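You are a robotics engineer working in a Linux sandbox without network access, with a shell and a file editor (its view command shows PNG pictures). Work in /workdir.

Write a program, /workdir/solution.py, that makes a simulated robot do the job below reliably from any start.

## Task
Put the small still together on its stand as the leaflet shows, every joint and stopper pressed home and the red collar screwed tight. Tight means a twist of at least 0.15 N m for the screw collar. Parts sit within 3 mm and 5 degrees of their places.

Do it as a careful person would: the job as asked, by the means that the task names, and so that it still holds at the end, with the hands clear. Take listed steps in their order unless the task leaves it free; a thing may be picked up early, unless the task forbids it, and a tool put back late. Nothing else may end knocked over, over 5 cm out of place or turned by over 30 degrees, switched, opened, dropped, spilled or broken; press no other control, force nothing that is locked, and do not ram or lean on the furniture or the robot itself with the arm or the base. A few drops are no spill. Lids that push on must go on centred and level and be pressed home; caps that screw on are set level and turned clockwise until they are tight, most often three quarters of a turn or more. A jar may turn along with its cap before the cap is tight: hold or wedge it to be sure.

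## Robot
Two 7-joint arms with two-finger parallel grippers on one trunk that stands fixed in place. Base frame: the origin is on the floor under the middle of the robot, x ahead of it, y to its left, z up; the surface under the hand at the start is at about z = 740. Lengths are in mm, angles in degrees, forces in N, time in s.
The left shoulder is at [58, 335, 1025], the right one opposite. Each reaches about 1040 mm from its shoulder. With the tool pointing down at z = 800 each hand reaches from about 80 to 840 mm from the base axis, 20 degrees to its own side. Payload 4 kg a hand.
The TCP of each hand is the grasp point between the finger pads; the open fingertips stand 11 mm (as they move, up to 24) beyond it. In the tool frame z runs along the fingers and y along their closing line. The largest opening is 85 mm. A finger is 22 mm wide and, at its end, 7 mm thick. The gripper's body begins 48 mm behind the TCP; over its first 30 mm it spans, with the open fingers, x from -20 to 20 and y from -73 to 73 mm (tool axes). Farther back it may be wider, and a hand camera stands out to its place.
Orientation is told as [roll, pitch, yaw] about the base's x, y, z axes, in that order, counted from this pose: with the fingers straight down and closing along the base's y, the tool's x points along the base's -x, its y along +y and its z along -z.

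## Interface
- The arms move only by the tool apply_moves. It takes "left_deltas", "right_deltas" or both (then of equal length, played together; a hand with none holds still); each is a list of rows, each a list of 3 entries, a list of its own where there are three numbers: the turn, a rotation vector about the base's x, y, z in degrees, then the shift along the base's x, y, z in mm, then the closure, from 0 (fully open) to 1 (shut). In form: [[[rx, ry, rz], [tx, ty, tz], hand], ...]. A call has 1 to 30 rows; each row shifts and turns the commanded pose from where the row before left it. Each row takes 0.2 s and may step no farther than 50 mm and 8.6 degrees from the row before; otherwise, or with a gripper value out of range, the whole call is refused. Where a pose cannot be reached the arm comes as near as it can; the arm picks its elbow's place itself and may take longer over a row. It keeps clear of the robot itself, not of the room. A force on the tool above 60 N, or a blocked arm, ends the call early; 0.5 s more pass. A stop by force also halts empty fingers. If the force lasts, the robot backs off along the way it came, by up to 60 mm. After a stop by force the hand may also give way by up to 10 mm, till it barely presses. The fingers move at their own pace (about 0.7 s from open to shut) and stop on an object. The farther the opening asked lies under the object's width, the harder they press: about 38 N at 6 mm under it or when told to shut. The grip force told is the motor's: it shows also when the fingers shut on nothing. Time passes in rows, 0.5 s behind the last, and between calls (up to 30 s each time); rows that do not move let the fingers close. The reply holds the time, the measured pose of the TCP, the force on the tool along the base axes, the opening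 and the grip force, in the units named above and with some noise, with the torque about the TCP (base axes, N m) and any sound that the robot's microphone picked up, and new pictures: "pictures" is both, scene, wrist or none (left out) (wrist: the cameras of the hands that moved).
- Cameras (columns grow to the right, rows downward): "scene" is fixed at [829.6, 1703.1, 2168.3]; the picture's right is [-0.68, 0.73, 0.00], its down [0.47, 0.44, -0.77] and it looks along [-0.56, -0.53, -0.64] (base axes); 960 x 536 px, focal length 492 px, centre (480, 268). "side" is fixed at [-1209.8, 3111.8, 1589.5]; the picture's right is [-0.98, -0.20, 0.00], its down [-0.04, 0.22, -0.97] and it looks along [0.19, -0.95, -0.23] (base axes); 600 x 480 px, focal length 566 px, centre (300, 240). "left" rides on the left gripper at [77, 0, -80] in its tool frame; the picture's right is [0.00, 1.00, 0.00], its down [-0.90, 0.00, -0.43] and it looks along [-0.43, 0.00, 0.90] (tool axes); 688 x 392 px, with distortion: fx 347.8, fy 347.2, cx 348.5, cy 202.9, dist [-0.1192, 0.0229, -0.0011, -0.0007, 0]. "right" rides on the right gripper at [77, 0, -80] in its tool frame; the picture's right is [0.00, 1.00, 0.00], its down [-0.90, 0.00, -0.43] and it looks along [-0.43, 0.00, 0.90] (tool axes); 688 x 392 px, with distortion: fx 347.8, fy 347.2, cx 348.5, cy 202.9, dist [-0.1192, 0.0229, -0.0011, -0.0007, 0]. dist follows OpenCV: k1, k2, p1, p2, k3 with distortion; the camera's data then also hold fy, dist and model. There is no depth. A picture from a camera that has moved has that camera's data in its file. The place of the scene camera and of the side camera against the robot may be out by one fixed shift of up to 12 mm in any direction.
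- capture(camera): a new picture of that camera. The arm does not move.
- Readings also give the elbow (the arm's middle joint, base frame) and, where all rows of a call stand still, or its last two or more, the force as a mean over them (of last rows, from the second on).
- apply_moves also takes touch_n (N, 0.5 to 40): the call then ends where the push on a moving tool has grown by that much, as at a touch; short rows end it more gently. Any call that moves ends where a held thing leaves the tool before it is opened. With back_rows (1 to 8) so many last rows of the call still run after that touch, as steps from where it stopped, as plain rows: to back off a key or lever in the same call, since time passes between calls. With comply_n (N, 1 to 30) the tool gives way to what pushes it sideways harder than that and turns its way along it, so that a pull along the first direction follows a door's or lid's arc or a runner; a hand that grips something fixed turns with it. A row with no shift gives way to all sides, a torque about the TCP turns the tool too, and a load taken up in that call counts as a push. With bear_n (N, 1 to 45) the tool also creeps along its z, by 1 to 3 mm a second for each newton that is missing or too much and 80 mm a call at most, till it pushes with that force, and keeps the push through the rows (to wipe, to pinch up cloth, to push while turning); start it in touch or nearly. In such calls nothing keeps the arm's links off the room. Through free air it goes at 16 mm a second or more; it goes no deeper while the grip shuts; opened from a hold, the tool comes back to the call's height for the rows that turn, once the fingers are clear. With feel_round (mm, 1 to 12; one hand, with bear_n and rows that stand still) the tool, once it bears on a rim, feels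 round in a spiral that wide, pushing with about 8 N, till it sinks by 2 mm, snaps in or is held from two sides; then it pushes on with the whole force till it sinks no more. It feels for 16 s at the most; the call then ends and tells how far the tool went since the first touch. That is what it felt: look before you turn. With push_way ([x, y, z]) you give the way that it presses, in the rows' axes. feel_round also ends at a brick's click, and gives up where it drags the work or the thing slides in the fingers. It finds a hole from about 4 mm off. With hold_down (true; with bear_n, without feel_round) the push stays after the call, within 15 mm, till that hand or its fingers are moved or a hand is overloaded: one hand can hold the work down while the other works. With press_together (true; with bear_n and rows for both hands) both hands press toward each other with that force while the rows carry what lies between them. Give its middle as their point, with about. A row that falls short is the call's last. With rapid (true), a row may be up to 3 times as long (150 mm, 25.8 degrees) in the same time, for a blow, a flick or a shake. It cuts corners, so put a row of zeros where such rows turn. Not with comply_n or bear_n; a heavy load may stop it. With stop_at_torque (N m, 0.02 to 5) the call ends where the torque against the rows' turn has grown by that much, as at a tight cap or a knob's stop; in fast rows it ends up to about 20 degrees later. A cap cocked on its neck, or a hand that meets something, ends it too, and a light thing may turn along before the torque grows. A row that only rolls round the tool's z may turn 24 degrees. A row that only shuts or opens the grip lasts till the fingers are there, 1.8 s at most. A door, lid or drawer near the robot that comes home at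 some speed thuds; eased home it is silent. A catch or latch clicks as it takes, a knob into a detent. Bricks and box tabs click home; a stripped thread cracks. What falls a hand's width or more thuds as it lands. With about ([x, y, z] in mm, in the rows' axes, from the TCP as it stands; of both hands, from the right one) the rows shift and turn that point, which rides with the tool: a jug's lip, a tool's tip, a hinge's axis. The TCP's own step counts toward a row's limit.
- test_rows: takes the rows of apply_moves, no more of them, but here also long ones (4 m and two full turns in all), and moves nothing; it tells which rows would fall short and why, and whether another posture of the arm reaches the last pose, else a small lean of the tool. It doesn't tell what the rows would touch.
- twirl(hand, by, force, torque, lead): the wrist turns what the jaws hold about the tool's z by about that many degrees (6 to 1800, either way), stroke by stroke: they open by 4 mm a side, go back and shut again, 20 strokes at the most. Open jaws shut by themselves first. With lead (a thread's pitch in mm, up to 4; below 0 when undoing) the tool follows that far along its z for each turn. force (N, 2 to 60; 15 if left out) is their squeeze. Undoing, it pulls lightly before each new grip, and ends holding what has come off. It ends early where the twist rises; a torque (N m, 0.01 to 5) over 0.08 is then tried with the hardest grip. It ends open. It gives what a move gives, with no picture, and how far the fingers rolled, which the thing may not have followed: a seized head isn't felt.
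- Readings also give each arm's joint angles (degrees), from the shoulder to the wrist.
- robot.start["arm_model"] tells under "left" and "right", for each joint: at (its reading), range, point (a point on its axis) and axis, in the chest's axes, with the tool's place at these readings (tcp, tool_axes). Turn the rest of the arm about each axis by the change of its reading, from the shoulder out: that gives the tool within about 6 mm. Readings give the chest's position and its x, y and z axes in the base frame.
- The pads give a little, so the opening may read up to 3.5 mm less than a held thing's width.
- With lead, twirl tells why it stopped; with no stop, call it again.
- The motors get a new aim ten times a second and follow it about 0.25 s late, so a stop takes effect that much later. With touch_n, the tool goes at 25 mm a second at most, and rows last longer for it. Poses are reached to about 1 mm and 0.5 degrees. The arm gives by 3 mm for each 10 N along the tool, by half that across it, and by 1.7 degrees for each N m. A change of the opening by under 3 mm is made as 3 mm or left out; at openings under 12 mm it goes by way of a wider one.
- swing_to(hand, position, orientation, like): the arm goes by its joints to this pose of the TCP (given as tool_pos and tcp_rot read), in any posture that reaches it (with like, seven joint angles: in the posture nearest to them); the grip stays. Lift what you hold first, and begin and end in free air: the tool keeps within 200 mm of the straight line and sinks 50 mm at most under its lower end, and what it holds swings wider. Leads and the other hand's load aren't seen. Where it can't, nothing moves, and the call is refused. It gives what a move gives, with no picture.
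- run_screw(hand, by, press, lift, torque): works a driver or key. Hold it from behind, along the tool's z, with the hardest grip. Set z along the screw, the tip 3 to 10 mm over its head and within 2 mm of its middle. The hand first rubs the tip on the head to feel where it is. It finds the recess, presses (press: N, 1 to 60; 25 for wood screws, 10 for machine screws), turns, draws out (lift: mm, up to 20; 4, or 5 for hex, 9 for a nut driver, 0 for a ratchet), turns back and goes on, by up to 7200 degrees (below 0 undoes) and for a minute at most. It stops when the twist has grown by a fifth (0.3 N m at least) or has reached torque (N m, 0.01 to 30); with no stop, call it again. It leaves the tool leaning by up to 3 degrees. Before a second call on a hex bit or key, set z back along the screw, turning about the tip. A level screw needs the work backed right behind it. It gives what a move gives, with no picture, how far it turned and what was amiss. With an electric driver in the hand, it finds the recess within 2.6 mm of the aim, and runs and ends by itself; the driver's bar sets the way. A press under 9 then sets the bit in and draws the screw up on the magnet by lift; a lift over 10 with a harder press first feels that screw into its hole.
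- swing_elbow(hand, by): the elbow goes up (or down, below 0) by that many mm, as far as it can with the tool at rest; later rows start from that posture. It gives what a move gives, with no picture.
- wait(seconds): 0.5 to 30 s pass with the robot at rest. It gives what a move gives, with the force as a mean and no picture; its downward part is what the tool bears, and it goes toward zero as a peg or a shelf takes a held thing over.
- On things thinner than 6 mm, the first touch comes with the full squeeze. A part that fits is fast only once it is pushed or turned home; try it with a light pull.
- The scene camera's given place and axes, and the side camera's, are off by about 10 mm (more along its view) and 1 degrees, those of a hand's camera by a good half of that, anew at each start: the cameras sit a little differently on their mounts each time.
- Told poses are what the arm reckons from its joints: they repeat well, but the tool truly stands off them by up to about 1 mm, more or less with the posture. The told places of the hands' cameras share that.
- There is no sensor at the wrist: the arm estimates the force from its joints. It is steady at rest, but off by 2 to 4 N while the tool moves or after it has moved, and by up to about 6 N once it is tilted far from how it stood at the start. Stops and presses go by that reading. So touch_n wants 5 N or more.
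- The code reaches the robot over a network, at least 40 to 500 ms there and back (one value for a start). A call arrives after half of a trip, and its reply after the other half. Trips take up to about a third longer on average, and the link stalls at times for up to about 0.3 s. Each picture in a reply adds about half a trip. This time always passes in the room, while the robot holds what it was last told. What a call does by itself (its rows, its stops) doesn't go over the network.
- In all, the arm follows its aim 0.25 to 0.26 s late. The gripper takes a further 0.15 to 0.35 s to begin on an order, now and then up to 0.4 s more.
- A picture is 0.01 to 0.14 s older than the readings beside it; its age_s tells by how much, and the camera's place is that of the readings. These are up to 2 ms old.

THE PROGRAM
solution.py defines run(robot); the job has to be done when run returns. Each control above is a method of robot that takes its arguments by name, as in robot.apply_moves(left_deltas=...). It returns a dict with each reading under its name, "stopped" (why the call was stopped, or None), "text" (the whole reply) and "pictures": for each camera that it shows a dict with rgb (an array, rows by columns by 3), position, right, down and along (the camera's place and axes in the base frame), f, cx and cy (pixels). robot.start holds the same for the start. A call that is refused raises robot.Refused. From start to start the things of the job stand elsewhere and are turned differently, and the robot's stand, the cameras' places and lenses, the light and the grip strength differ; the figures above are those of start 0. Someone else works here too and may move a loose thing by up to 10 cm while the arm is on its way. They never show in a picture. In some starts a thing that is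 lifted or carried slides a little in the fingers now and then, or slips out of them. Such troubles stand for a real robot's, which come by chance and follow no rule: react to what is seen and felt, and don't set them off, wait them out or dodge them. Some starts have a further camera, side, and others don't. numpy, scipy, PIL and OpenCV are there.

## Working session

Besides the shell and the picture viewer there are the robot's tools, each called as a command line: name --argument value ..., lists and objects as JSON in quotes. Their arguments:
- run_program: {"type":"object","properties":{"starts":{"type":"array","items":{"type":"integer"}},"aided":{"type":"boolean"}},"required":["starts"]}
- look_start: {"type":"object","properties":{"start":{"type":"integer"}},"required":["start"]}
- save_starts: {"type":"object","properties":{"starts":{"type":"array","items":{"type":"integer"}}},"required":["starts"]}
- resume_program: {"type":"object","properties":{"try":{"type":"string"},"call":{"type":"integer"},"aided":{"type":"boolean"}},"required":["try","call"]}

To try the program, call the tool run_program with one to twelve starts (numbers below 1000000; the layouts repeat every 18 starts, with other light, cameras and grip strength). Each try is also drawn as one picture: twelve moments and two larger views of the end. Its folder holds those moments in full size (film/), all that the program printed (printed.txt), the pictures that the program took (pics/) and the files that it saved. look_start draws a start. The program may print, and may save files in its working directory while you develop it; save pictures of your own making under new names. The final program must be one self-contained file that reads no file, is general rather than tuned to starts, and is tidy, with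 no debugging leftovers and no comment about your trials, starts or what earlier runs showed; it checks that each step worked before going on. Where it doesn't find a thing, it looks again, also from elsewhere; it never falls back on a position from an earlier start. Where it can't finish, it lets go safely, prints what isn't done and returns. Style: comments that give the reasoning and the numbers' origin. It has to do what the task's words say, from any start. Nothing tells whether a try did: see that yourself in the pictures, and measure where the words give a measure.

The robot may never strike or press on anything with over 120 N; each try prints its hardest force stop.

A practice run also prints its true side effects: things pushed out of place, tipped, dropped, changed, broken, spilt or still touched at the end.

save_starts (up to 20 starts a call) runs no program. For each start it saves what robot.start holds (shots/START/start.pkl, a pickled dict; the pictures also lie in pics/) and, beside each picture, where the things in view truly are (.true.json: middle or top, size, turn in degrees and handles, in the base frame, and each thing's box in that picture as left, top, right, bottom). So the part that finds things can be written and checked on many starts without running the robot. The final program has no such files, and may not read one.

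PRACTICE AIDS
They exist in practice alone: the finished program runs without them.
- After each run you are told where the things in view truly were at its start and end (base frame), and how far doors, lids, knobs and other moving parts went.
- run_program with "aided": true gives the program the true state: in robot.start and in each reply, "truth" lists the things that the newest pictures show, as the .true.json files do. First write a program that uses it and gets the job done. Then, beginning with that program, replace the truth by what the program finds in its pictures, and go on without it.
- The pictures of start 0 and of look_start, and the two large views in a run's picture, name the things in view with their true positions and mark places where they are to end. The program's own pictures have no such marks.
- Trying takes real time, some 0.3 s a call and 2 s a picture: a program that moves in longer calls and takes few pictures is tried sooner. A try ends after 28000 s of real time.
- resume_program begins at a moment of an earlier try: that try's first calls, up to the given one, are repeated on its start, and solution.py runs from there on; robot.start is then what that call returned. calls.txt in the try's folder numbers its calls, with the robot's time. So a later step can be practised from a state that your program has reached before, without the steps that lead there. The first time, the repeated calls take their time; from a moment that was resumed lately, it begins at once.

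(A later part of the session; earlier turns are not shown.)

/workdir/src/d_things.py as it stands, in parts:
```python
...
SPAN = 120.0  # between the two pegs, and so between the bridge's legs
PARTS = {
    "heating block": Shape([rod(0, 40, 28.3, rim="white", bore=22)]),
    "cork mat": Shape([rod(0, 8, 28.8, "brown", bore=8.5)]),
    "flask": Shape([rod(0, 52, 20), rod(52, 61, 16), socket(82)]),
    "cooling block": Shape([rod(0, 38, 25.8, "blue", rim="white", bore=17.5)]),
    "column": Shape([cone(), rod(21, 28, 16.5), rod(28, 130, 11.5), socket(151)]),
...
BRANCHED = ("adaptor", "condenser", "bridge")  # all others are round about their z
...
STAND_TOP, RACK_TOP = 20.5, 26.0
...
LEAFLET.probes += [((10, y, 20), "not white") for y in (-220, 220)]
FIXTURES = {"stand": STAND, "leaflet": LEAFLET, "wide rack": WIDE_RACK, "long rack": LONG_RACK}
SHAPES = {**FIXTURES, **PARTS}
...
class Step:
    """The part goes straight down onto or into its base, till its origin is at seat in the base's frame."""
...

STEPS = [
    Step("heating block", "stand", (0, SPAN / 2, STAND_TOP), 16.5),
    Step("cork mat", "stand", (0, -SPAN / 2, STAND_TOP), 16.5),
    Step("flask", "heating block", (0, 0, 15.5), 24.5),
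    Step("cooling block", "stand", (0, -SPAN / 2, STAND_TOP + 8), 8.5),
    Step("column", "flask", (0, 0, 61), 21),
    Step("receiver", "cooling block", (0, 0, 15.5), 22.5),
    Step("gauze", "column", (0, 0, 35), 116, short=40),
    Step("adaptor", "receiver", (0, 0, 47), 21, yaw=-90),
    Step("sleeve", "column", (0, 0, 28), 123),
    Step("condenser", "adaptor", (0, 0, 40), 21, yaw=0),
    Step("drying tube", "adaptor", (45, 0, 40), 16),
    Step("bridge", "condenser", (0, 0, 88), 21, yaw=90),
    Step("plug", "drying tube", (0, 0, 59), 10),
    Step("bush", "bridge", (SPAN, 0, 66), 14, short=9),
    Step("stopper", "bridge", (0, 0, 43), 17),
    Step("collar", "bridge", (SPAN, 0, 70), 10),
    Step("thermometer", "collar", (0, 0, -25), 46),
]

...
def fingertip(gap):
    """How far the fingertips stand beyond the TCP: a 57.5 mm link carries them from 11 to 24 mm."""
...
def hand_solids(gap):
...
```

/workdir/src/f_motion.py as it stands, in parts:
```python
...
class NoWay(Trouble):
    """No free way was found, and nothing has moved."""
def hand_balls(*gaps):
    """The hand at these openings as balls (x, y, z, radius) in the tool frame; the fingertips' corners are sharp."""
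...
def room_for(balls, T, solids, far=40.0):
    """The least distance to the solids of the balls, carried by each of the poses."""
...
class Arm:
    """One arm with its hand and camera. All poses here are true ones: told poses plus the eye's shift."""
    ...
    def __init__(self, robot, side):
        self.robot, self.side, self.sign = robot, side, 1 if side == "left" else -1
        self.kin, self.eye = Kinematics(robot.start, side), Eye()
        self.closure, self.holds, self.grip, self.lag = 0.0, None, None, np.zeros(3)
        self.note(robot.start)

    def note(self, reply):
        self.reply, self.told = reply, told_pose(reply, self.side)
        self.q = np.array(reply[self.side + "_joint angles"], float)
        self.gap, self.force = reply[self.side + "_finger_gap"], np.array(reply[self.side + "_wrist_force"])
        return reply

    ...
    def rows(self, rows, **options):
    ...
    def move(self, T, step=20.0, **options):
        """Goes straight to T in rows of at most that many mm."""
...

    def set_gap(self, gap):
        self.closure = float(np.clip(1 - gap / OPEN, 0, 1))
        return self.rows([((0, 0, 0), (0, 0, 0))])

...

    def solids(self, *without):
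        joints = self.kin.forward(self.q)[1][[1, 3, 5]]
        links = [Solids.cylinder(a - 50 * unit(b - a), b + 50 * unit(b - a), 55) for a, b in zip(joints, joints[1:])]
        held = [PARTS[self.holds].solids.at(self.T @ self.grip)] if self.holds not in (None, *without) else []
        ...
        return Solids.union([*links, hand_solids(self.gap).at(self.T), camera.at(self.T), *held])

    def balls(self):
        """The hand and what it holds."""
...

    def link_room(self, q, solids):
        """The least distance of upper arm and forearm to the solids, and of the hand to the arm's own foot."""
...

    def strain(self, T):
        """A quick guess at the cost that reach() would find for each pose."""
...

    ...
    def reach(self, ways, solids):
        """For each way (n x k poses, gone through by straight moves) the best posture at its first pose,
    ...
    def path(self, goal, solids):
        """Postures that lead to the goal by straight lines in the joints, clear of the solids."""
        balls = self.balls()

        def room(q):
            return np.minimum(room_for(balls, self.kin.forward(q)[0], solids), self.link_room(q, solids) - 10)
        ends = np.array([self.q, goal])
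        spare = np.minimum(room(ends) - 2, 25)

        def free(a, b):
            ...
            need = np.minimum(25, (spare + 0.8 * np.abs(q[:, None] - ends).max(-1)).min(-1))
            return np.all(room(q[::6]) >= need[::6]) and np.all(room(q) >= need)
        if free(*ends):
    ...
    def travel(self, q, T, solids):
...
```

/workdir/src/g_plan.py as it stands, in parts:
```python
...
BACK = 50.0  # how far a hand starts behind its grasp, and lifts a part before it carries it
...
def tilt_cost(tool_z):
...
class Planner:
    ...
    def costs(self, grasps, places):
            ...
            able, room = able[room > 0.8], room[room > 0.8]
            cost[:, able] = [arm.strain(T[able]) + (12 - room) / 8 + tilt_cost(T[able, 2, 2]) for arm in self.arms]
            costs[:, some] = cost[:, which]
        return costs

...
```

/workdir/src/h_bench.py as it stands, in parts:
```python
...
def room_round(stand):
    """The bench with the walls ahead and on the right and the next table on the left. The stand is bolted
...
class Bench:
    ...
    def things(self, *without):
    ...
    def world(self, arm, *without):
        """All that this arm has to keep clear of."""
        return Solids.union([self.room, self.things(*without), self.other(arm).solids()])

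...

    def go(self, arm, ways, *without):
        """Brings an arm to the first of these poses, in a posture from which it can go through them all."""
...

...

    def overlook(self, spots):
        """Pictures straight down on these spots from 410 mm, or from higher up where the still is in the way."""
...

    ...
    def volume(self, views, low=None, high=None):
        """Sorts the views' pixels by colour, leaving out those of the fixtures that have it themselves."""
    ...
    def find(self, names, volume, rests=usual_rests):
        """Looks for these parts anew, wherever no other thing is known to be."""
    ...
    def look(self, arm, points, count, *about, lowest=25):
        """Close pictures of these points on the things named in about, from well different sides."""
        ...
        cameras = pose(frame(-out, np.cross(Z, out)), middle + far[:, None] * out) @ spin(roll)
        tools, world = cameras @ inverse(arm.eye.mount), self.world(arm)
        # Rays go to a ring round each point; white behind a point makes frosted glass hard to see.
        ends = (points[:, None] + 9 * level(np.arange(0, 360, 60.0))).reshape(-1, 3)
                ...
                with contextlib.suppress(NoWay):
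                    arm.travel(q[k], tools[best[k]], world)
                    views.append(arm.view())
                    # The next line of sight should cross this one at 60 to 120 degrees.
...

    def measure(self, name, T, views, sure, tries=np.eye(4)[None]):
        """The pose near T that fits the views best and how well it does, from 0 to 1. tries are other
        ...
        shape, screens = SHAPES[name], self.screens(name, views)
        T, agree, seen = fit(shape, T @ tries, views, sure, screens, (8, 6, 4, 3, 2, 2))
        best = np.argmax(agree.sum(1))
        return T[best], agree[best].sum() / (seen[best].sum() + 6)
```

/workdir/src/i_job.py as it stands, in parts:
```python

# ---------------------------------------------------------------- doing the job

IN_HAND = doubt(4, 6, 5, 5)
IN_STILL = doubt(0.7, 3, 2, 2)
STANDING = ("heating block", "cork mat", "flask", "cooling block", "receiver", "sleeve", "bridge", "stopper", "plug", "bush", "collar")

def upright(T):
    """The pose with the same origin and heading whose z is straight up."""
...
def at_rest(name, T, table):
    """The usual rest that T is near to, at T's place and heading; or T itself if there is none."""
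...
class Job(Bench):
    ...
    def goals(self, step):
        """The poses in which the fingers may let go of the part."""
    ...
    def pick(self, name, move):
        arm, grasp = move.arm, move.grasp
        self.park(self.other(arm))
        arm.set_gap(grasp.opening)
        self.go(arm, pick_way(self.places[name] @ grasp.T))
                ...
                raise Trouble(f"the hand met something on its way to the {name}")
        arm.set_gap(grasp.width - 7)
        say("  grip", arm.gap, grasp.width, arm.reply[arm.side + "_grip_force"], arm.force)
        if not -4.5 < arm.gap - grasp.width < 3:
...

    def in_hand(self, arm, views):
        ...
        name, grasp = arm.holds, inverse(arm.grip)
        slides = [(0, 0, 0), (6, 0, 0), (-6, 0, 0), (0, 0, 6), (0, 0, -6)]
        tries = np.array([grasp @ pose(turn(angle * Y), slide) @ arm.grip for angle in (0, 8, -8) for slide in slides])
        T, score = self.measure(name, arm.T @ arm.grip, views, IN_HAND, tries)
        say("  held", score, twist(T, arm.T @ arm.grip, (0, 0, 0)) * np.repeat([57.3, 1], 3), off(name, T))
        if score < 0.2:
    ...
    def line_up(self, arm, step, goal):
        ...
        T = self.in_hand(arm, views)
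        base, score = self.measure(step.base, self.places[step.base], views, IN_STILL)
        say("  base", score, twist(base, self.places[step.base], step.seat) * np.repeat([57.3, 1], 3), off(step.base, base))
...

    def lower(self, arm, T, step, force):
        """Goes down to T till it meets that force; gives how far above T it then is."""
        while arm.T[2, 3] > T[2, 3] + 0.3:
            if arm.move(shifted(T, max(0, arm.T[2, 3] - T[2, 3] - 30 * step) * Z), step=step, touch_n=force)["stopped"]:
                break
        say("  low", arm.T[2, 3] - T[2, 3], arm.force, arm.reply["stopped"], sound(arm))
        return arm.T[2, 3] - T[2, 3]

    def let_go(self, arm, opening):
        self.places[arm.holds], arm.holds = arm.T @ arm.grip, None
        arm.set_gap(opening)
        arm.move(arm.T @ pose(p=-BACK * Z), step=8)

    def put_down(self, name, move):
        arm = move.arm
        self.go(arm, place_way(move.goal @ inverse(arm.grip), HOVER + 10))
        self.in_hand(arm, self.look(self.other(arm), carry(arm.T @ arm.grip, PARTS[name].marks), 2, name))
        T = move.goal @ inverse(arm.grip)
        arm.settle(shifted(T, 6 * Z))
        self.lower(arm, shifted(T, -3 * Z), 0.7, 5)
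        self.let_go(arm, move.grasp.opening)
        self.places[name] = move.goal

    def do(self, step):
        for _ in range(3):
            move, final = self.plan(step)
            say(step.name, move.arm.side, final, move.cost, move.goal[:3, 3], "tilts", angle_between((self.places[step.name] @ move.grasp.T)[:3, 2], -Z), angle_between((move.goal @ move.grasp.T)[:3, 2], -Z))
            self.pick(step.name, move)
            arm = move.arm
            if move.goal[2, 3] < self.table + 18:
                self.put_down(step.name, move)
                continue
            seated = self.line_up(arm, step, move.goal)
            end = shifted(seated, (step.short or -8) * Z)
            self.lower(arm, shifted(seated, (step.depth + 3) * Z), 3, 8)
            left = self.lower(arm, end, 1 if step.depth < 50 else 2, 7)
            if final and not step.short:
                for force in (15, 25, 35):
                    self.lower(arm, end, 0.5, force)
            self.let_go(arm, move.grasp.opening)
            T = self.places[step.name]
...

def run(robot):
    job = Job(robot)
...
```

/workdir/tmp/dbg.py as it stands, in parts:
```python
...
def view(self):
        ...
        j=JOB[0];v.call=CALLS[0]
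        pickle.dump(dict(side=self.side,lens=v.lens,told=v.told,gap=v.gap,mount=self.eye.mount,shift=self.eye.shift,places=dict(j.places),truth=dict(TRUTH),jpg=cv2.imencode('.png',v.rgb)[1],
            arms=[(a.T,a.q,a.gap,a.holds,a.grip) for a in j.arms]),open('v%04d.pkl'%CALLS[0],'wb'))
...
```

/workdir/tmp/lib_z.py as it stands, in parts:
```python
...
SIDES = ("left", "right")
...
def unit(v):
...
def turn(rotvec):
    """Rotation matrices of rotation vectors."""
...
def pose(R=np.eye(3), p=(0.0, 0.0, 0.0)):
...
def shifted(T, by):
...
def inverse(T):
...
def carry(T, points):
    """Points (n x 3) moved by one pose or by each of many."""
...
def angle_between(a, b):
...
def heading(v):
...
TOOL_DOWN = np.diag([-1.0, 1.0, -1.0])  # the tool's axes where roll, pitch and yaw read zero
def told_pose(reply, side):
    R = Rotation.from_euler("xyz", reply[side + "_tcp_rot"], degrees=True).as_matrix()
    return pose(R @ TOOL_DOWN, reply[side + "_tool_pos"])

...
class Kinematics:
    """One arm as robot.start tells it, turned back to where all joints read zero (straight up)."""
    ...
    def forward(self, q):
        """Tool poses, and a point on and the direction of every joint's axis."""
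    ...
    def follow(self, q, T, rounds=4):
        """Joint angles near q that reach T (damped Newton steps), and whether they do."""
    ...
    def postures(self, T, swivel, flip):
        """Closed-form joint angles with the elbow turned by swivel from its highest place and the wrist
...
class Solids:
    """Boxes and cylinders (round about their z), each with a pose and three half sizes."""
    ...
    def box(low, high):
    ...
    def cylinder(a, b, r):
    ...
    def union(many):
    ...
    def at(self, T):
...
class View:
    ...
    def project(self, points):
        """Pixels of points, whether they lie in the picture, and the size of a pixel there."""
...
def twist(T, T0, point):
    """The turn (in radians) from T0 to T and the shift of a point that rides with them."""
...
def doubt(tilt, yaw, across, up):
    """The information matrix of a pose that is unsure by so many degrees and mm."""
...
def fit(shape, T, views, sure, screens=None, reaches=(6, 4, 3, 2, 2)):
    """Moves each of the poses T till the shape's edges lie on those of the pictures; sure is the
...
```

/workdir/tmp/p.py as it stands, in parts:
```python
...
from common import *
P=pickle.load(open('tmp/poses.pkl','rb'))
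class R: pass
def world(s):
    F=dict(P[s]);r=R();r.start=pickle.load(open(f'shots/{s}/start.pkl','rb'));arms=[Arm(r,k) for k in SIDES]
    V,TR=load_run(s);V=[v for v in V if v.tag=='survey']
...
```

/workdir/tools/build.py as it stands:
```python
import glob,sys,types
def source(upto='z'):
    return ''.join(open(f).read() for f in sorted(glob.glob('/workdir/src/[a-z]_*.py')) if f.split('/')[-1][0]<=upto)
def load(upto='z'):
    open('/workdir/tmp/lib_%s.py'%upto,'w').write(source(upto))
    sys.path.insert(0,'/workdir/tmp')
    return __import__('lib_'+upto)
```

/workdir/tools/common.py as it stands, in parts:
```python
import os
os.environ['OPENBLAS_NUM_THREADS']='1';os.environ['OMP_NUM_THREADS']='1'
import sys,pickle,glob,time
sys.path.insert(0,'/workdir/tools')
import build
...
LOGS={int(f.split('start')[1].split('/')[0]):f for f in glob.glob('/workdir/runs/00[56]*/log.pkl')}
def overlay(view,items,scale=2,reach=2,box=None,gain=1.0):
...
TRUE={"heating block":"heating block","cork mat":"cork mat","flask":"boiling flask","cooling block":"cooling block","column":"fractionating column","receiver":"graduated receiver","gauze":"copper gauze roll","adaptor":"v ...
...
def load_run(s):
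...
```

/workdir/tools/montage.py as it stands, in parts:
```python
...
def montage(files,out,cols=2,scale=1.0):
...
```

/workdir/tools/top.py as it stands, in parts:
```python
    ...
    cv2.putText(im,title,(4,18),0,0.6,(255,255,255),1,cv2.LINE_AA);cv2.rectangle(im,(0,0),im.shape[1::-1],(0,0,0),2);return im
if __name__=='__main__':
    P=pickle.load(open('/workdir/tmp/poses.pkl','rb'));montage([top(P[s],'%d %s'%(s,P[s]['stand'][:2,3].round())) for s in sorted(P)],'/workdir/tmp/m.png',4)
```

View /workdir/tmp/m.png

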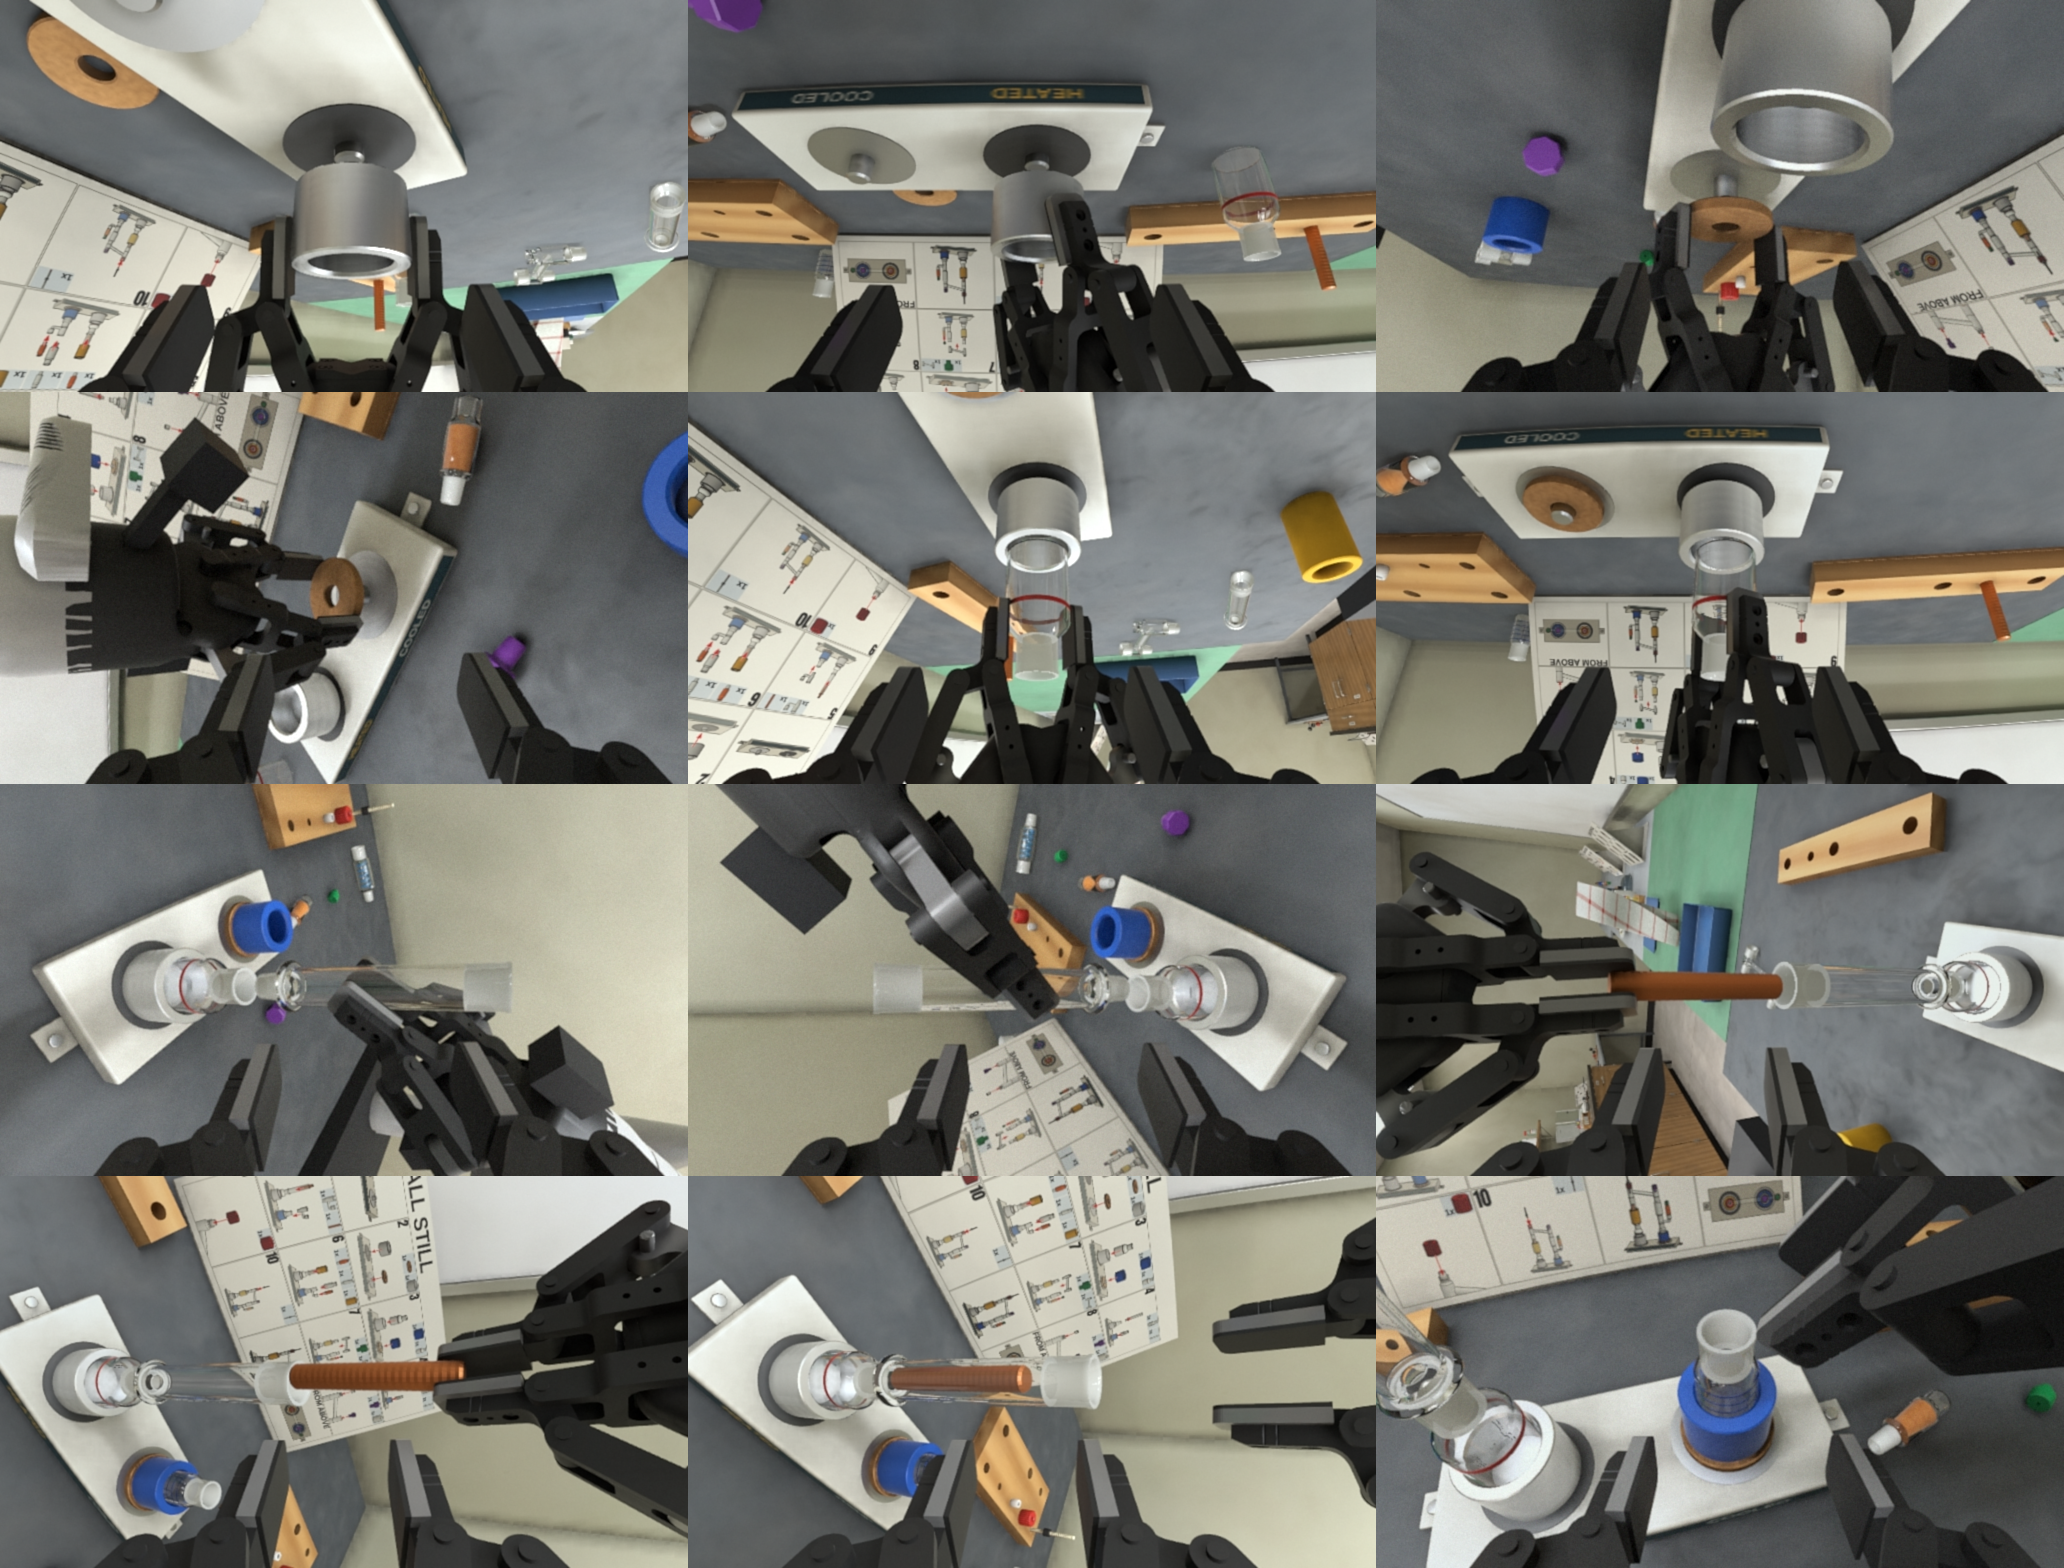

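```bash
cd /workdir; cat > tools/ed.py <<'E'
def edit(f,*pairs):
    f='/workdir/'+f;s=open(f).read()
    for a,b in zip(pairs[::2],pairs[1::2]):
        if isinstance(a,tuple):
            i=s.index(a[0]);j=s.index(a[1],i+1) if a[1] else len(s);s=s[:i]+b+s[j:]
        else:
            assert s.count(a)==1,(f,s.count(a),a);s=s.replace(a,b)
    open(f,'w').write(s)
E
PYTHONPATH=tools python - <<'E'
from ed import edit
edit('src/d_things.py',('STEPS = [','\n\n\n# ------'),'''STEPS = [
    Step("heating block", "stand", (0, SPAN / 2, STAND_TOP + 1.5), 15),
    Step("cork mat", "stand", (0, -SPAN / 2, STAND_TOP + 1.5), 15),
    Step("flask", "heating block", (0, 0, 14), 26),
    Step("cooling block", "stand", (0, -SPAN / 2, STAND_TOP + 9.5), 7),
    Step("column", "flask", (0, 0, 61.5), 20.5),
    Step("receiver", "cooling block", (0, 0, 14), 24),
    Step("gauze", "column", (0, 0, 28.5), 122.5, short=46),
    Step("adaptor", "receiver", (0, 0, 47.5), 20.5, yaw=-90),
    Step("sleeve", "column", (0, 0, 28), 123),
    Step("condenser", "adaptor", (0, 0, 40.5), 20.5, yaw=0),
    Step("drying tube", "adaptor", (45, 0, 40), 16),
    Step("bridge", "condenser", (0, 0, 88.5), 20.5, yaw=90),
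    Step("plug", "drying tube", (0, 0, 59), 10),
    Step("bush", "bridge", (SPAN, 0, 66), 14, short=8),
    Step("stopper", "bridge", (0, 0, 43), 17),
    Step("collar", "bridge", (SPAN, 0, 70), 12),
    Step("thermometer", "collar", (0, 0, -25), 46),
]''')
edit('src/f_motion.py',
('    def solids(self, *without):','    def balls(self)'),'''    def solids(self, *without, q=None):
        """The arm as it stands, or as it would in the posture q."""
        T, joints, _ = self.kin.forward(self.q if q is None else q)
        T, joints = self.T if q is None else T, joints[[1, 3, 5]]
        links = [Solids.cylinder(a - 50 * unit(b - a), b + 50 * unit(b - a), 55) for a, b in zip(joints, joints[1:])]
        held = [PARTS[self.holds].solids.at(T @ self.grip)] if self.holds not in (None, *without) else []
        camera = Solids.union([Solids.box((35, -22, -118), (97, 22, -78)), Solids.box((30, -44, -170), (72, 44, -130))])
        return Solids.union([*links, hand_solids(self.gap).at(T), camera.at(T), *held])

    def sweep(self, q, way):
        """All that the arm takes up as it goes through these poses from the posture q."""
        return Solids.union(self.solids(q=(q := self.kin.follow(q, T)[0])) for T in way)

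''',
'''        self.closure, self.holds, self.grip, self.lag = 0.0, None, None, np.zeros(3)
''','''        self.closure, self.holds, self.grip, self.lag = 0.0, None, None, np.zeros(3)
        self.claim = Solids()  # the room that its next moves need
''',
'''    def set_gap(self, gap):''','''    def feel(self, by, step, force):
        """Shifts the tool till the push on it has grown by that force, and tells whether it did. After
        such a touch the arm lets up."""
        count = int(np.ceil(np.linalg.norm(by) / step))
        return any(self.rows([((0, 0, 0), by / count)] * min(30, count - done), touch_n=force)["stopped"]
                   for done in range(0, count, 30))

    def set_gap(self, gap):''')
edit('src/g_plan.py',
'''            cost[:, able] = [arm.strain(T[able]) + (12 - room) / 8 + tilt_cost(T[able, 2, 2]) for arm in self.arms]
''','''            # An arm that reaches over to the other side crowds the other arm.
            cost[:, able] = [arm.strain(T[able]) + np.maximum(0, -arm.sign * T[able, 1, 3]) / 250 for arm in self.arms]
            cost[:, able] += (12 - room) / 8 + tilt_cost(T[able, 2, 2])
''')
edit('src/h_bench.py',
'''self.things(*without), self.other(arm).solids()])''','''self.things(*without), self.other(arm).solids(), self.other(arm).claim])''',
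('    def go(self','    def overlook'),'''    def go(self, arm, way):
        """Brings an arm to the first of these poses, in a posture from which it can go through them all,
        and has the other arm make room for that."""
        way, other = np.reshape(way, (-1, 4, 4)), self.other(arm)
        q, cost = arm.reach(way[None], Solids.union([self.room, self.things()]))
        if not np.isfinite(cost[0]):
            raise NoWay(f"the {arm.side} arm can't reach its place")
        arm.claim, other.claim = arm.sweep(q[0], way[[0, len(way) // 2, -1]]), Solids()
        if other.room(other.q, arm.claim) < 40:
            self.park(other)
        try:
            arm.travel(q[0], way[0], self.world(arm))
        except NoWay:
            self.park(other)
            arm.travel(q[0], way[0], self.world(arm))

    def park(self, arm):
        """Takes an arm out of the way, high up on its own side."""
        spots = np.array([(340, 370, 1100), (200, 440, 1130), (520, 430, 1200), (120, 470, 1300)]) * (1, arm.sign, 1)
        T = pose(turn(np.outer(np.arange(0, 360, 45.0), Z))[:, None] @ turn([[0, 0, 0], [0, -30, 0], [0, -20, 0], [0, -70, 0]]) @ TOOL_DOWN, spots)
        T, world = T.reshape(-1, 4, 4), Solids.union([self.room, self.things(), self.other(arm).solids()])
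        q, cost = arm.reach(T[:, None], world)
        cost += np.abs(q - arm.q).max(1) / 40 + np.arange(len(T)) % 4 / 2 + (40 - arm.room(q, world)) / 2
        cost += (40 - arm.room(q, self.other(arm).claim)) / 2
        if np.abs(q[np.argmin(cost)] - arm.q).max() > 10:
            arm.travel(q[np.argmin(cost)], T[np.argmin(cost)], world)

''',
'''            self.park(self.other(arm))
            for x, y in''','''            self.park(self.other(arm))
            for x, y in''',
'''        tools, world = cameras @ inverse(arm.eye.mount), self.world(arm)
''','''        tools, world, arm.claim = cameras @ inverse(arm.eye.mount), self.world(arm), Solids()
''',
'''                    arm.travel(q[k], tools[best[k]], world)
''','''                    arm.travel(q[k], tools[best[k]], Solids.union([self.room, self.things(), self.other(arm).solids()]))
''',
'''        T, agree, seen = fit(shape, T @ tries, views, sure, screens, (8, 6, 4, 3, 2, 2))
        best = np.argmax(agree.sum(1))
        return T[best], agree[best].sum() / (seen[best].sum() + 6)
''','''        found, agree, seen = fit(shape, T @ tries, views, sure, screens, (7, 5, 4, 3, 2, 2))
        off = twist(found, T, shape.middle)
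        score = agree.sum(1) / (seen.sum(1) + 6)
        best = np.argmax(score / (1 + np.einsum("ni,ij,nj->n", off, sure, off) / 100))
        return found[best], score[best]
''')
edit('src/f_motion.py',
'''    def strain(self, T):''','''    def room(self, q, solids):
        """The least distance of the whole arm to the solids in each posture, counted up to 40 mm."""
        return np.minimum(room_for(self.balls(), self.kin.forward(q)[0], solids), self.link_room(q, solids) - 10)

    def strain(self, T):''',
'''        balls = self.balls()

        def room(q):
            return np.minimum(room_for(balls, self.kin.forward(q)[0], solids), self.link_room(q, solids) - 10)
        ends = np.array([self.q, goal])
        spare = np.minimum(room(ends) - 2, 25)
''','''        ends = np.array([self.q, goal])
        spare = np.minimum(self.room(ends, solids) - 2, 25)
''','''np.all(room(q[::6]) >= need[::6]) and np.all(room(q) >= need)''','''np.all(self.room(q[::6], solids) >= need[::6]) and np.all(self.room(q, solids) >= need)''')
edit('src/i_job.py',
'''IN_HAND = doubt(4, 6, 5, 5)
IN_STILL = doubt(0.7, 3, 2, 2)
''','''IN_STILL = doubt(0.5, 3, 2, 1.5)
''',
'''        self.park(self.other(arm))
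        arm.set_gap(grasp.opening)''','''        arm.set_gap(grasp.opening)''',
'''        arm.set_gap(grasp.width - 7)
''','''        arm.set_gap(max(0, grasp.width - 15))
''',
('        slides = [','        say("  held"'),'''        # Between flat pads a part can turn about their closing line and slide along them, and little else.
        R = block_diag(arm.T[:3, :3], arm.T[:3, :3])
        sure = R @ np.diag(1 / np.array([*np.radians([1.5, 3, 1.5]), 3, 2, 3]) ** 2) @ R.T
        if name in BRANCHED:
            axis = np.append((arm.T @ arm.grip)[:3, 2], np.zeros(3))
            sure = np.linalg.inv(np.linalg.inv(sure) + np.radians(5) ** 2 * np.outer(axis, axis))
        T, score = self.measure(name, arm.T @ arm.grip, views, sure)
        if score < 0.4:
            slides = [(0, 0, 0), (7, 0, 0), (-7, 0, 0), (0, 0, 7), (0, 0, -7)]
            tries = np.array([grasp @ pose(turn(angle * Y), slide) @ arm.grip for angle in (0, 9, -9) for slide in slides])
            T, score = self.measure(name, arm.T @ arm.grip, views, sure, tries)
''',
'''self.measure(step.base, self.places[step.base], views, IN_STILL)''','''self.measure(step.base, self.places[step.base], views, doubt(0.02, 0.2, 2, 1) if step.base == "stand" else IN_STILL)''',
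('    def lower(self','    def let_go'),'''    def lower(self, arm, T, step, force):
        """Goes down toward T till it meets that force; gives how far above T it then is."""
        arm.feel((T[2, 3] - arm.T[2, 3]) * Z, step, force)
        say("  low", arm.T[2, 3] - T[2, 3], arm.force, (arm.reply["stopped"] or "")[20:70])
        return arm.T[2, 3] - T[2, 3]

    def profile(self, arm, zero, most=30, pull=True):
        still, out, sunk = [((0, 0, 0), (0, 0, 0))] * 2, [], 0
        def go(d):
            r = arm.rows([((0, 0, 0), (0, 0, -d))] + still)
            out.append("%.1f:%.0f" % (arm.T[2, 3] - zero, arm.force[2]))
        for i in range(22):
            go(1.0)
            sunk += 1
            if arm.force[2] > most or arm.reply["stopped"]:
                break
        say("  press", " ".join(out), arm.force)
        out.clear()
        for i in range(6):
            go(-max(1, arm.force[2] / 6))
            if arm.force[2] < 3:
                break
        if pull:
            go(-1.5), go(-1.5), go(-1.5)
            go(4.5)
        say("  pull", " ".join(out), arm.force)

    def from_above(self, name, height, width, opening, tilts):
        """An arm and a pose of its tool with the fingertips at that height on a fitted part's axis."""
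        R = (turn(np.outer(np.arange(0, 360, 15.0), Z))[:, None] @ turn(np.outer(tilts, Y)) @ TOOL_DOWN).reshape(-1, 3, 3)
        T = upright(self.places[name]) @ pose(R, height * Z - fingertip(width) * R[:, :, 2])
        ways = np.array([[shifted(t, up * Z) for up in (40, 20, 0)] for t in T])
        cost = (20 - room_for(hand_balls(opening), ways[:, :2], self.things(), 20).min(1)) / 8 + 4 * tilt_cost(T[:, 2, 2])
        costs = np.array([arm.reach(ways, Solids.union([self.room, self.things()]))[1] + cost for arm in self.arms])
        a, k = np.unravel_index(np.argmin(costs), costs.shape)
        say("  above", self.arms[a].side, costs[a, k], angle_between(T[k, :3, 2], -Z))
        self.arms[a].set_gap(opening)
        self.go(self.arms[a], ways[k])
        return self.arms[a], T[k]

''',
'''        self.places[arm.holds], arm.holds = arm.T @ arm.grip, None
        arm.set_gap(opening)
        arm.move(arm.T @ pose(p=-BACK * Z), step=8)
''','''        self.places[arm.holds], arm.holds = arm.T @ arm.grip, None
        arm.set_gap(opening)
        arm.move(arm.T @ pose(p=-BACK * Z), step=8)
        arm.claim = Solids()
''',
('            end = shifted(seated','def run('),'''            arm.move(shifted(seated, (step.depth + 3) * Z), step=4)
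            left = self.lower(arm, shifted(seated, (step.short or -3) * Z), 1 if step.depth < 50 else 2, 6)
            if final and not step.short:
                self.profile(arm, seated[2, 3], 8 if step.name == "collar" else 28, step.name != "collar")
            self.let_go(arm, move.grasp.opening)
            T = self.places[step.name]
            self.places[step.name] = shifted(upright(T), (seated[2, 3] + (T @ move.grasp.T @ inverse(T @ move.grasp.T))[2, 3] * 0) * 0 * Z)
            self.places[step.name] = pose(upright(T)[:3, :3], carry(self.places[step.base], [step.seat])[0])
            if step.name == "bush":
                arm, T = self.from_above("bush", 14, 0, 0, (0, 15, -15))
                self.lower(arm, shifted(T, -2 * Z), 1.5, 6)
                self.profile(arm, T[2, 3], 25, False)
                arm.move(shifted(arm.T, 40 * Z))
            if step.name == "collar":
                arm, T = self.from_above("collar", 8, 26, 38, (0,))
                arm.move(T, step=5)
                for i in range(3):
                    arm.note(arm.robot.twirl(hand=arm.side, by=540, force=25, torque=0.25, lead=2))
                    say("  twirl", arm.T[:3, 3] - T[:3, 3], [l for l in arm.reply["text"].split("\\n") if not l.startswith(("left", "right", "chest", "clock"))], list(arm.reply)[-8:])
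                    if arm.reply["stopped"]:
                        break
                arm.set_gap(40)
                arm.move(shifted(arm.T, 40 * Z))
            T = self.places[step.name]
            views = self.look(self.other(arm), carry(T, PARTS[step.name].marks), 1, step.name, step.base)
            T, score = self.measure(step.name, T, views, doubt(0.5, 3, 1, 4))
            say("  after", score, (inverse(self.places[step.base]) @ T)[:3, 3], angle_between(T[:3, 2], Z), heading(T[:3, 0]), off(step.name, T))
            if final:
                self.fitted.append(step.name)
                return


''')
edit('src/i_job.py','''            self.places[step.name] = shifted(upright(T), (seated[2, 3] + (T @ move.grasp.T @ inverse(T @ move.grasp.T))[2, 3] * 0) * 0 * Z)
''','')
edit('tmp/dbg.py','mount=self.eye.mount,','grey=self.eye.grey,mount=self.eye.mount,')
E
cat > tools/fake.py <<'E'
"A robot without physics or pictures, to catch errors in the planning and bookkeeping."
import sys;sys.path.insert(0,'/workdir/tools')
import os
os.environ['OPENBLAS_NUM_THREADS']='1'
import build,pickle,time,numpy as np,re
np.set_printoptions(precision=1,suppress=True,linewidth=200)
L=build.load('x');globals().update({k:v for k,v in vars(L).items() if k[0]!='_'})
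VERBOSE='-v' in sys.argv
def say(*a):
    if VERBOSE or not str(a[0]).startswith('  '): print(' '.join('%.1f'%x if isinstance(x,(float,np.floating)) else str(x) for x in a if x is not None),flush=True)
L.say=say;L.off=lambda *a:None
class Fake:
    class Refused(Exception): pass
    def __init__(s,n):
        s.start=pickle.load(open(f'/workdir/shots/{n}/start.pkl','rb'));s.r=dict(s.start);s.kin={k:Kinematics(s.start,k) for k in SIDES};s.t=0;s.calls=0;s.pics=0;s.job=None;s.width={k:0 for k in SIDES}
        for k in SIDES: s.put(k,np.array(s.r[k+'_joint angles']))
    def put(s,k,q):
        T=s.kin[k].forward(q)[0];s.r.update({k+'_joint angles':q,k+'_tool_pos':T[:3,3],k+'_tcp_rot':Rotation.from_matrix(T[:3,:3]@TOOL_DOWN).as_euler('xyz',degrees=True),'stopped':None,'text':''});s.calls+=1;return dict(s.r)
    def swing_to(s,hand,position,orientation,like):
        T=pose(Rotation.from_euler('xyz',orientation,degrees=True).as_matrix()@TOOL_DOWN,position);q=s.kin[hand].follow(np.array(like),T)[0]
        s.t+=1.2+np.abs(q-s.r[hand+'_joint angles']).max()/28;return s.put(hand,q)
    def apply_moves(s,left_deltas=None,right_deltas=None,**o):
        k='left' if left_deltas else 'right';q=np.array(s.r[k+'_joint angles']);T=s.kin[k].forward(q)[0];assert len(left_deltas or right_deltas)<=30
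        for r,t,c in left_deltas or right_deltas:
            assert np.linalg.norm(t)<=50 and np.linalg.norm(r)<=8.6
            T=pose(turn(r)@T[:3,:3],T[:3,3]+t);q,ok=s.kin[k].follow(q,T);s.t+=0.2
            if not ok: print('!! row falls short',k,q)
        g=85*(1-c)
        if g>s.width[k]+1 and s.job.arms[k=='right'].holds is None and s.r[k+'_finger_gap']==s.width[k]: s.width[k]=0
        s.r[k+'_finger_gap']=max(g,s.width[k]);s.t+=0.7;return s.put(k,q)
    def twirl(s,hand,**k): return s.put(hand,np.array(s.r[hand+'_joint angles']))
def poses_of(n):
    return dict(pickle.load(open('/workdir/tmp/poses2.pkl','rb'))[n])
def play(n):
    r=Fake(n);j=r.job=Job(r);F=poses_of(n)
    j.places={k:(at_rest(k,T,F['stand'][2,3]) if k in PARTS else T) for k,T in F.items() if T is not None};j.room=room_round(F['stand'][:3,3])
    def view(a): r.pics+=1;return type('V',(),{'eye':a.eye})
    Arm.view=view;Job.measure=lambda s,name,T,*a,**k:(T,0.8);Job.profile=lambda *a:None
    pick=Job.pick
    def p2(s,name,move):
        move.arm.set_gap(move.grasp.opening);r.width[move.arm.side]=move.grasp.width;pick(s,name,move)
    j.pick=lambda name,move:p2(j,name,move)
    return r,j
if __name__=='__main__':
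  for n in [int(a) for a in sys.argv[1:] if a[0]!='-']:
    r,j=play(n);t0=time.time();print('== layout',n)
    for st in STEPS:
        try: j.do(st)
        except (Trouble,KeyError) as e:
            print('!!',st.name,repr(e));j.places[st.name]=shifted(j.goals(st)[0],-st.short*Z)
            for a in j.arms: a.holds=None;r.width[a.side]=0
    print('robot %.0f s, %d calls, %d pics, cpu %.0f'%(r.t,r.calls,r.pics,time.time()-t0))
E
cat > tmp/k3.py <<'E'
import sys;sys.path.insert(0,'tools')
from common import *
class R: pass
OUT={}
for s in sorted(LOGS):
    V,TR=load_run(s);S=[v for v in V if v.tag=='survey'];r=R();r.start=pickle.load(open(f'shots/{s}/start.pkl','rb'));j=Job(r)
    j.arms[0].eye,j.arms[1].eye=V[0].eye,V[-1].eye
    P=pickle.load(open('tmp/poses.pkl','rb'))[s];j.places={n:P[n] for n in FIXTURES}
    if s==10: t=TR['long glassware rack'];j.places['long rack']=pose(turn([0,0,t['yaw']+90]),[*t['centre'][:2],740]);print(t)
    j.find(PARTS,j.volume(S));OUT[s]=j.places
    print(s,[(n,int(d)) for n in PARTS for d in [np.linalg.norm(carry(j.places[n],[PARTS[n].middle])[0]-TR[TRUE[n]]['centre']) if n in j.places and TRUE[n] in TR else 999] if d>5])
pickle.dump(OUT,open('tmp/poses2.pkl','wb'))
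E
timeout 500 python tmp/k3.py; timeout 300 python tools/fake.py 12
```

```text
0 [('adaptor', 18), ('stopper', 999)]
1 [('plug', 5)]
2 []
3 []
4 []
5 [('heating block', 78)]
6 []
7 []
8 []
9 []
{'name': 'long glassware rack', 'centre': [714.0, 281.0, 753.0], 'size': [280.0, 56.0, 26.0], 'yaw': -93.0, 'tilt': 0, 'foot_top_z': [740.0, 766.0]}
10 []
11 []
12 []
13 []
== layout 12
heating block left True 0.3 [594.9  22.1 762.3] tilts 15.0 15.0
cork mat right True 3.0 [594.8 -97.9 762.3] tilts 0.0 0.0
flask left True 0.7 [594.9  22.1 776.3] tilts 0.0 0.0
cooling block right True 0.7 [594.8 -97.9 770.3] tilts 0.0 0.0
column left True 1.5 [594.9  22.1 837.8] tilts 47.0 45.0
receiver right True 1.1 [594.8 -97.9 784.3] tilts 30.0 30.0
gauze left True 3.6 [594.9  22.1 912.3] tilts 15.0 15.0
adaptor right False 6.0 [ 453.8 -295.7  752.5] tilts 30.0 30.0
adaptor right True 4.7 [594.8 -97.9 831.8] tilts 75.0 15.0
sleeve left True 1.0 [594.9  22.1 865.8] tilts 15.0 15.0
condenser right True 2.9 [594.8 -97.9 872.3] tilts 15.0 75.0
drying tube right True 1.8 [ 594.8 -142.9  871.8] tilts 30.0 60.0
bridge left False 5.2 [398.1 380.  741. ] tilts 30.0 60.0
!! bridge Trouble("the right camera can't get a look")
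plug right True 4.1 [ 594.8 -142.9  930.8] tilts 30.0 60.0
bush right True 4.2 [ 594.8   22.1 1034.8] tilts 15.0 15.0
stopper right True 3.1 [ 594.8  -97.9 1003.8] tilts 42.0 30.0
collar right True 2.6 [ 594.8   22.1 1030.8] tilts 15.0 15.0
!! collar NoWay("the left arm can't reach its place")
thermometer right True 1.2 [ 594.8   22.1 1005.8] tilts 15.0 15.0
robot 1110 s, 495 calls, 85 pics, cpu 88/workdir/tmp/lib_x.py:1405: RuntimeWarning: invalid value encountered in subtract
  cost[best] += np.maximum(0, strain - arm.strain(tools[best]))
```

```bash
cd /workdir; cat > tmp/h.py <<'E'
import sys;sys.path.insert(0,'tools')
from fake import *
r,j=play(12);a=j.arms[0];print(a.kin.upper,a.kin.fore,a.kin.wrist,a.kin.shoulder,a.kin.low,a.kin.high)
for z in (1000,1020,1040,1060,1080,1100):
    T=pose(turn([0,0,180])@TOOL_DOWN,(595,22,z));q,ok=a.kin.postures(T,np.array([0.,0]),np.array([1,-1]));q2,f=a.kin.follow(q,T,8);print(z,ok,f,q2[0],a.reach(T[None,None],Solids())[1])
E
python tmp/h.py; cat > tmp/h.py <<'E'
import sys;sys.path.insert(0,'tools')
from common import *
V,TR=load_run(5);t=TR['heating block'];print(t);P=pickle.load(open('tmp/poses2.pkl','rb'))[5];print(P['heating block'][:3,3])
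c=np.array(t['centre']);vs=sorted([v for v in V if v.project(c)[1] and v.tag=='survey'],key=lambda v:np.linalg.norm(v.project(c)[0]-(344,170)))
montage([overlay(v,[],2,box=(c,110,300)) for v in vs[:5]],'tmp/m.png',5)
E
python tmp/h.py
```

```text
420.8091763480511 314.3311961210809 309.5001378287118 [  59.8  330.1 1025. ] [-175. -126. -175.    2. -175. -117. -175.] [175. 126. 175. 145. 175. 117. 175.]
1000 [ True False] [ True False] [ 29.8  46.1  -0.   45.1   0.   88.7 -29.8] [0.3]
1020 [ True False] [ True False] [ 29.8  46.2  -0.   41.4   0.   92.4 -29.8] [0.9]
1040 [ True False] [ True False] [ 29.8  46.5  -0.   37.1   0.   96.4 -29.8] [1.6]
1060 [ True False] [ True False] [ 29.8  47.2  -0.   32.    0.  100.8 -29.8] [2.3]
1080 [ True False] [ True False] [ 29.8  48.5  -0.   25.6   0.  105.8 -29.8] [3.1]
1100 [ True False] [ True False] [ 29.8  51.   -0.   16.6   0.  112.4 -29.8] [inf]
{'name': 'heating block', 'centre': [449.0, 163.0, 760.0], 'size': [57.0, 57.0, 40.0], 'yaw': 24.0, 'tilt': 0, 'foot_top_z': [740.0, 780.0]}
[499.58 102.17 739.76]
```

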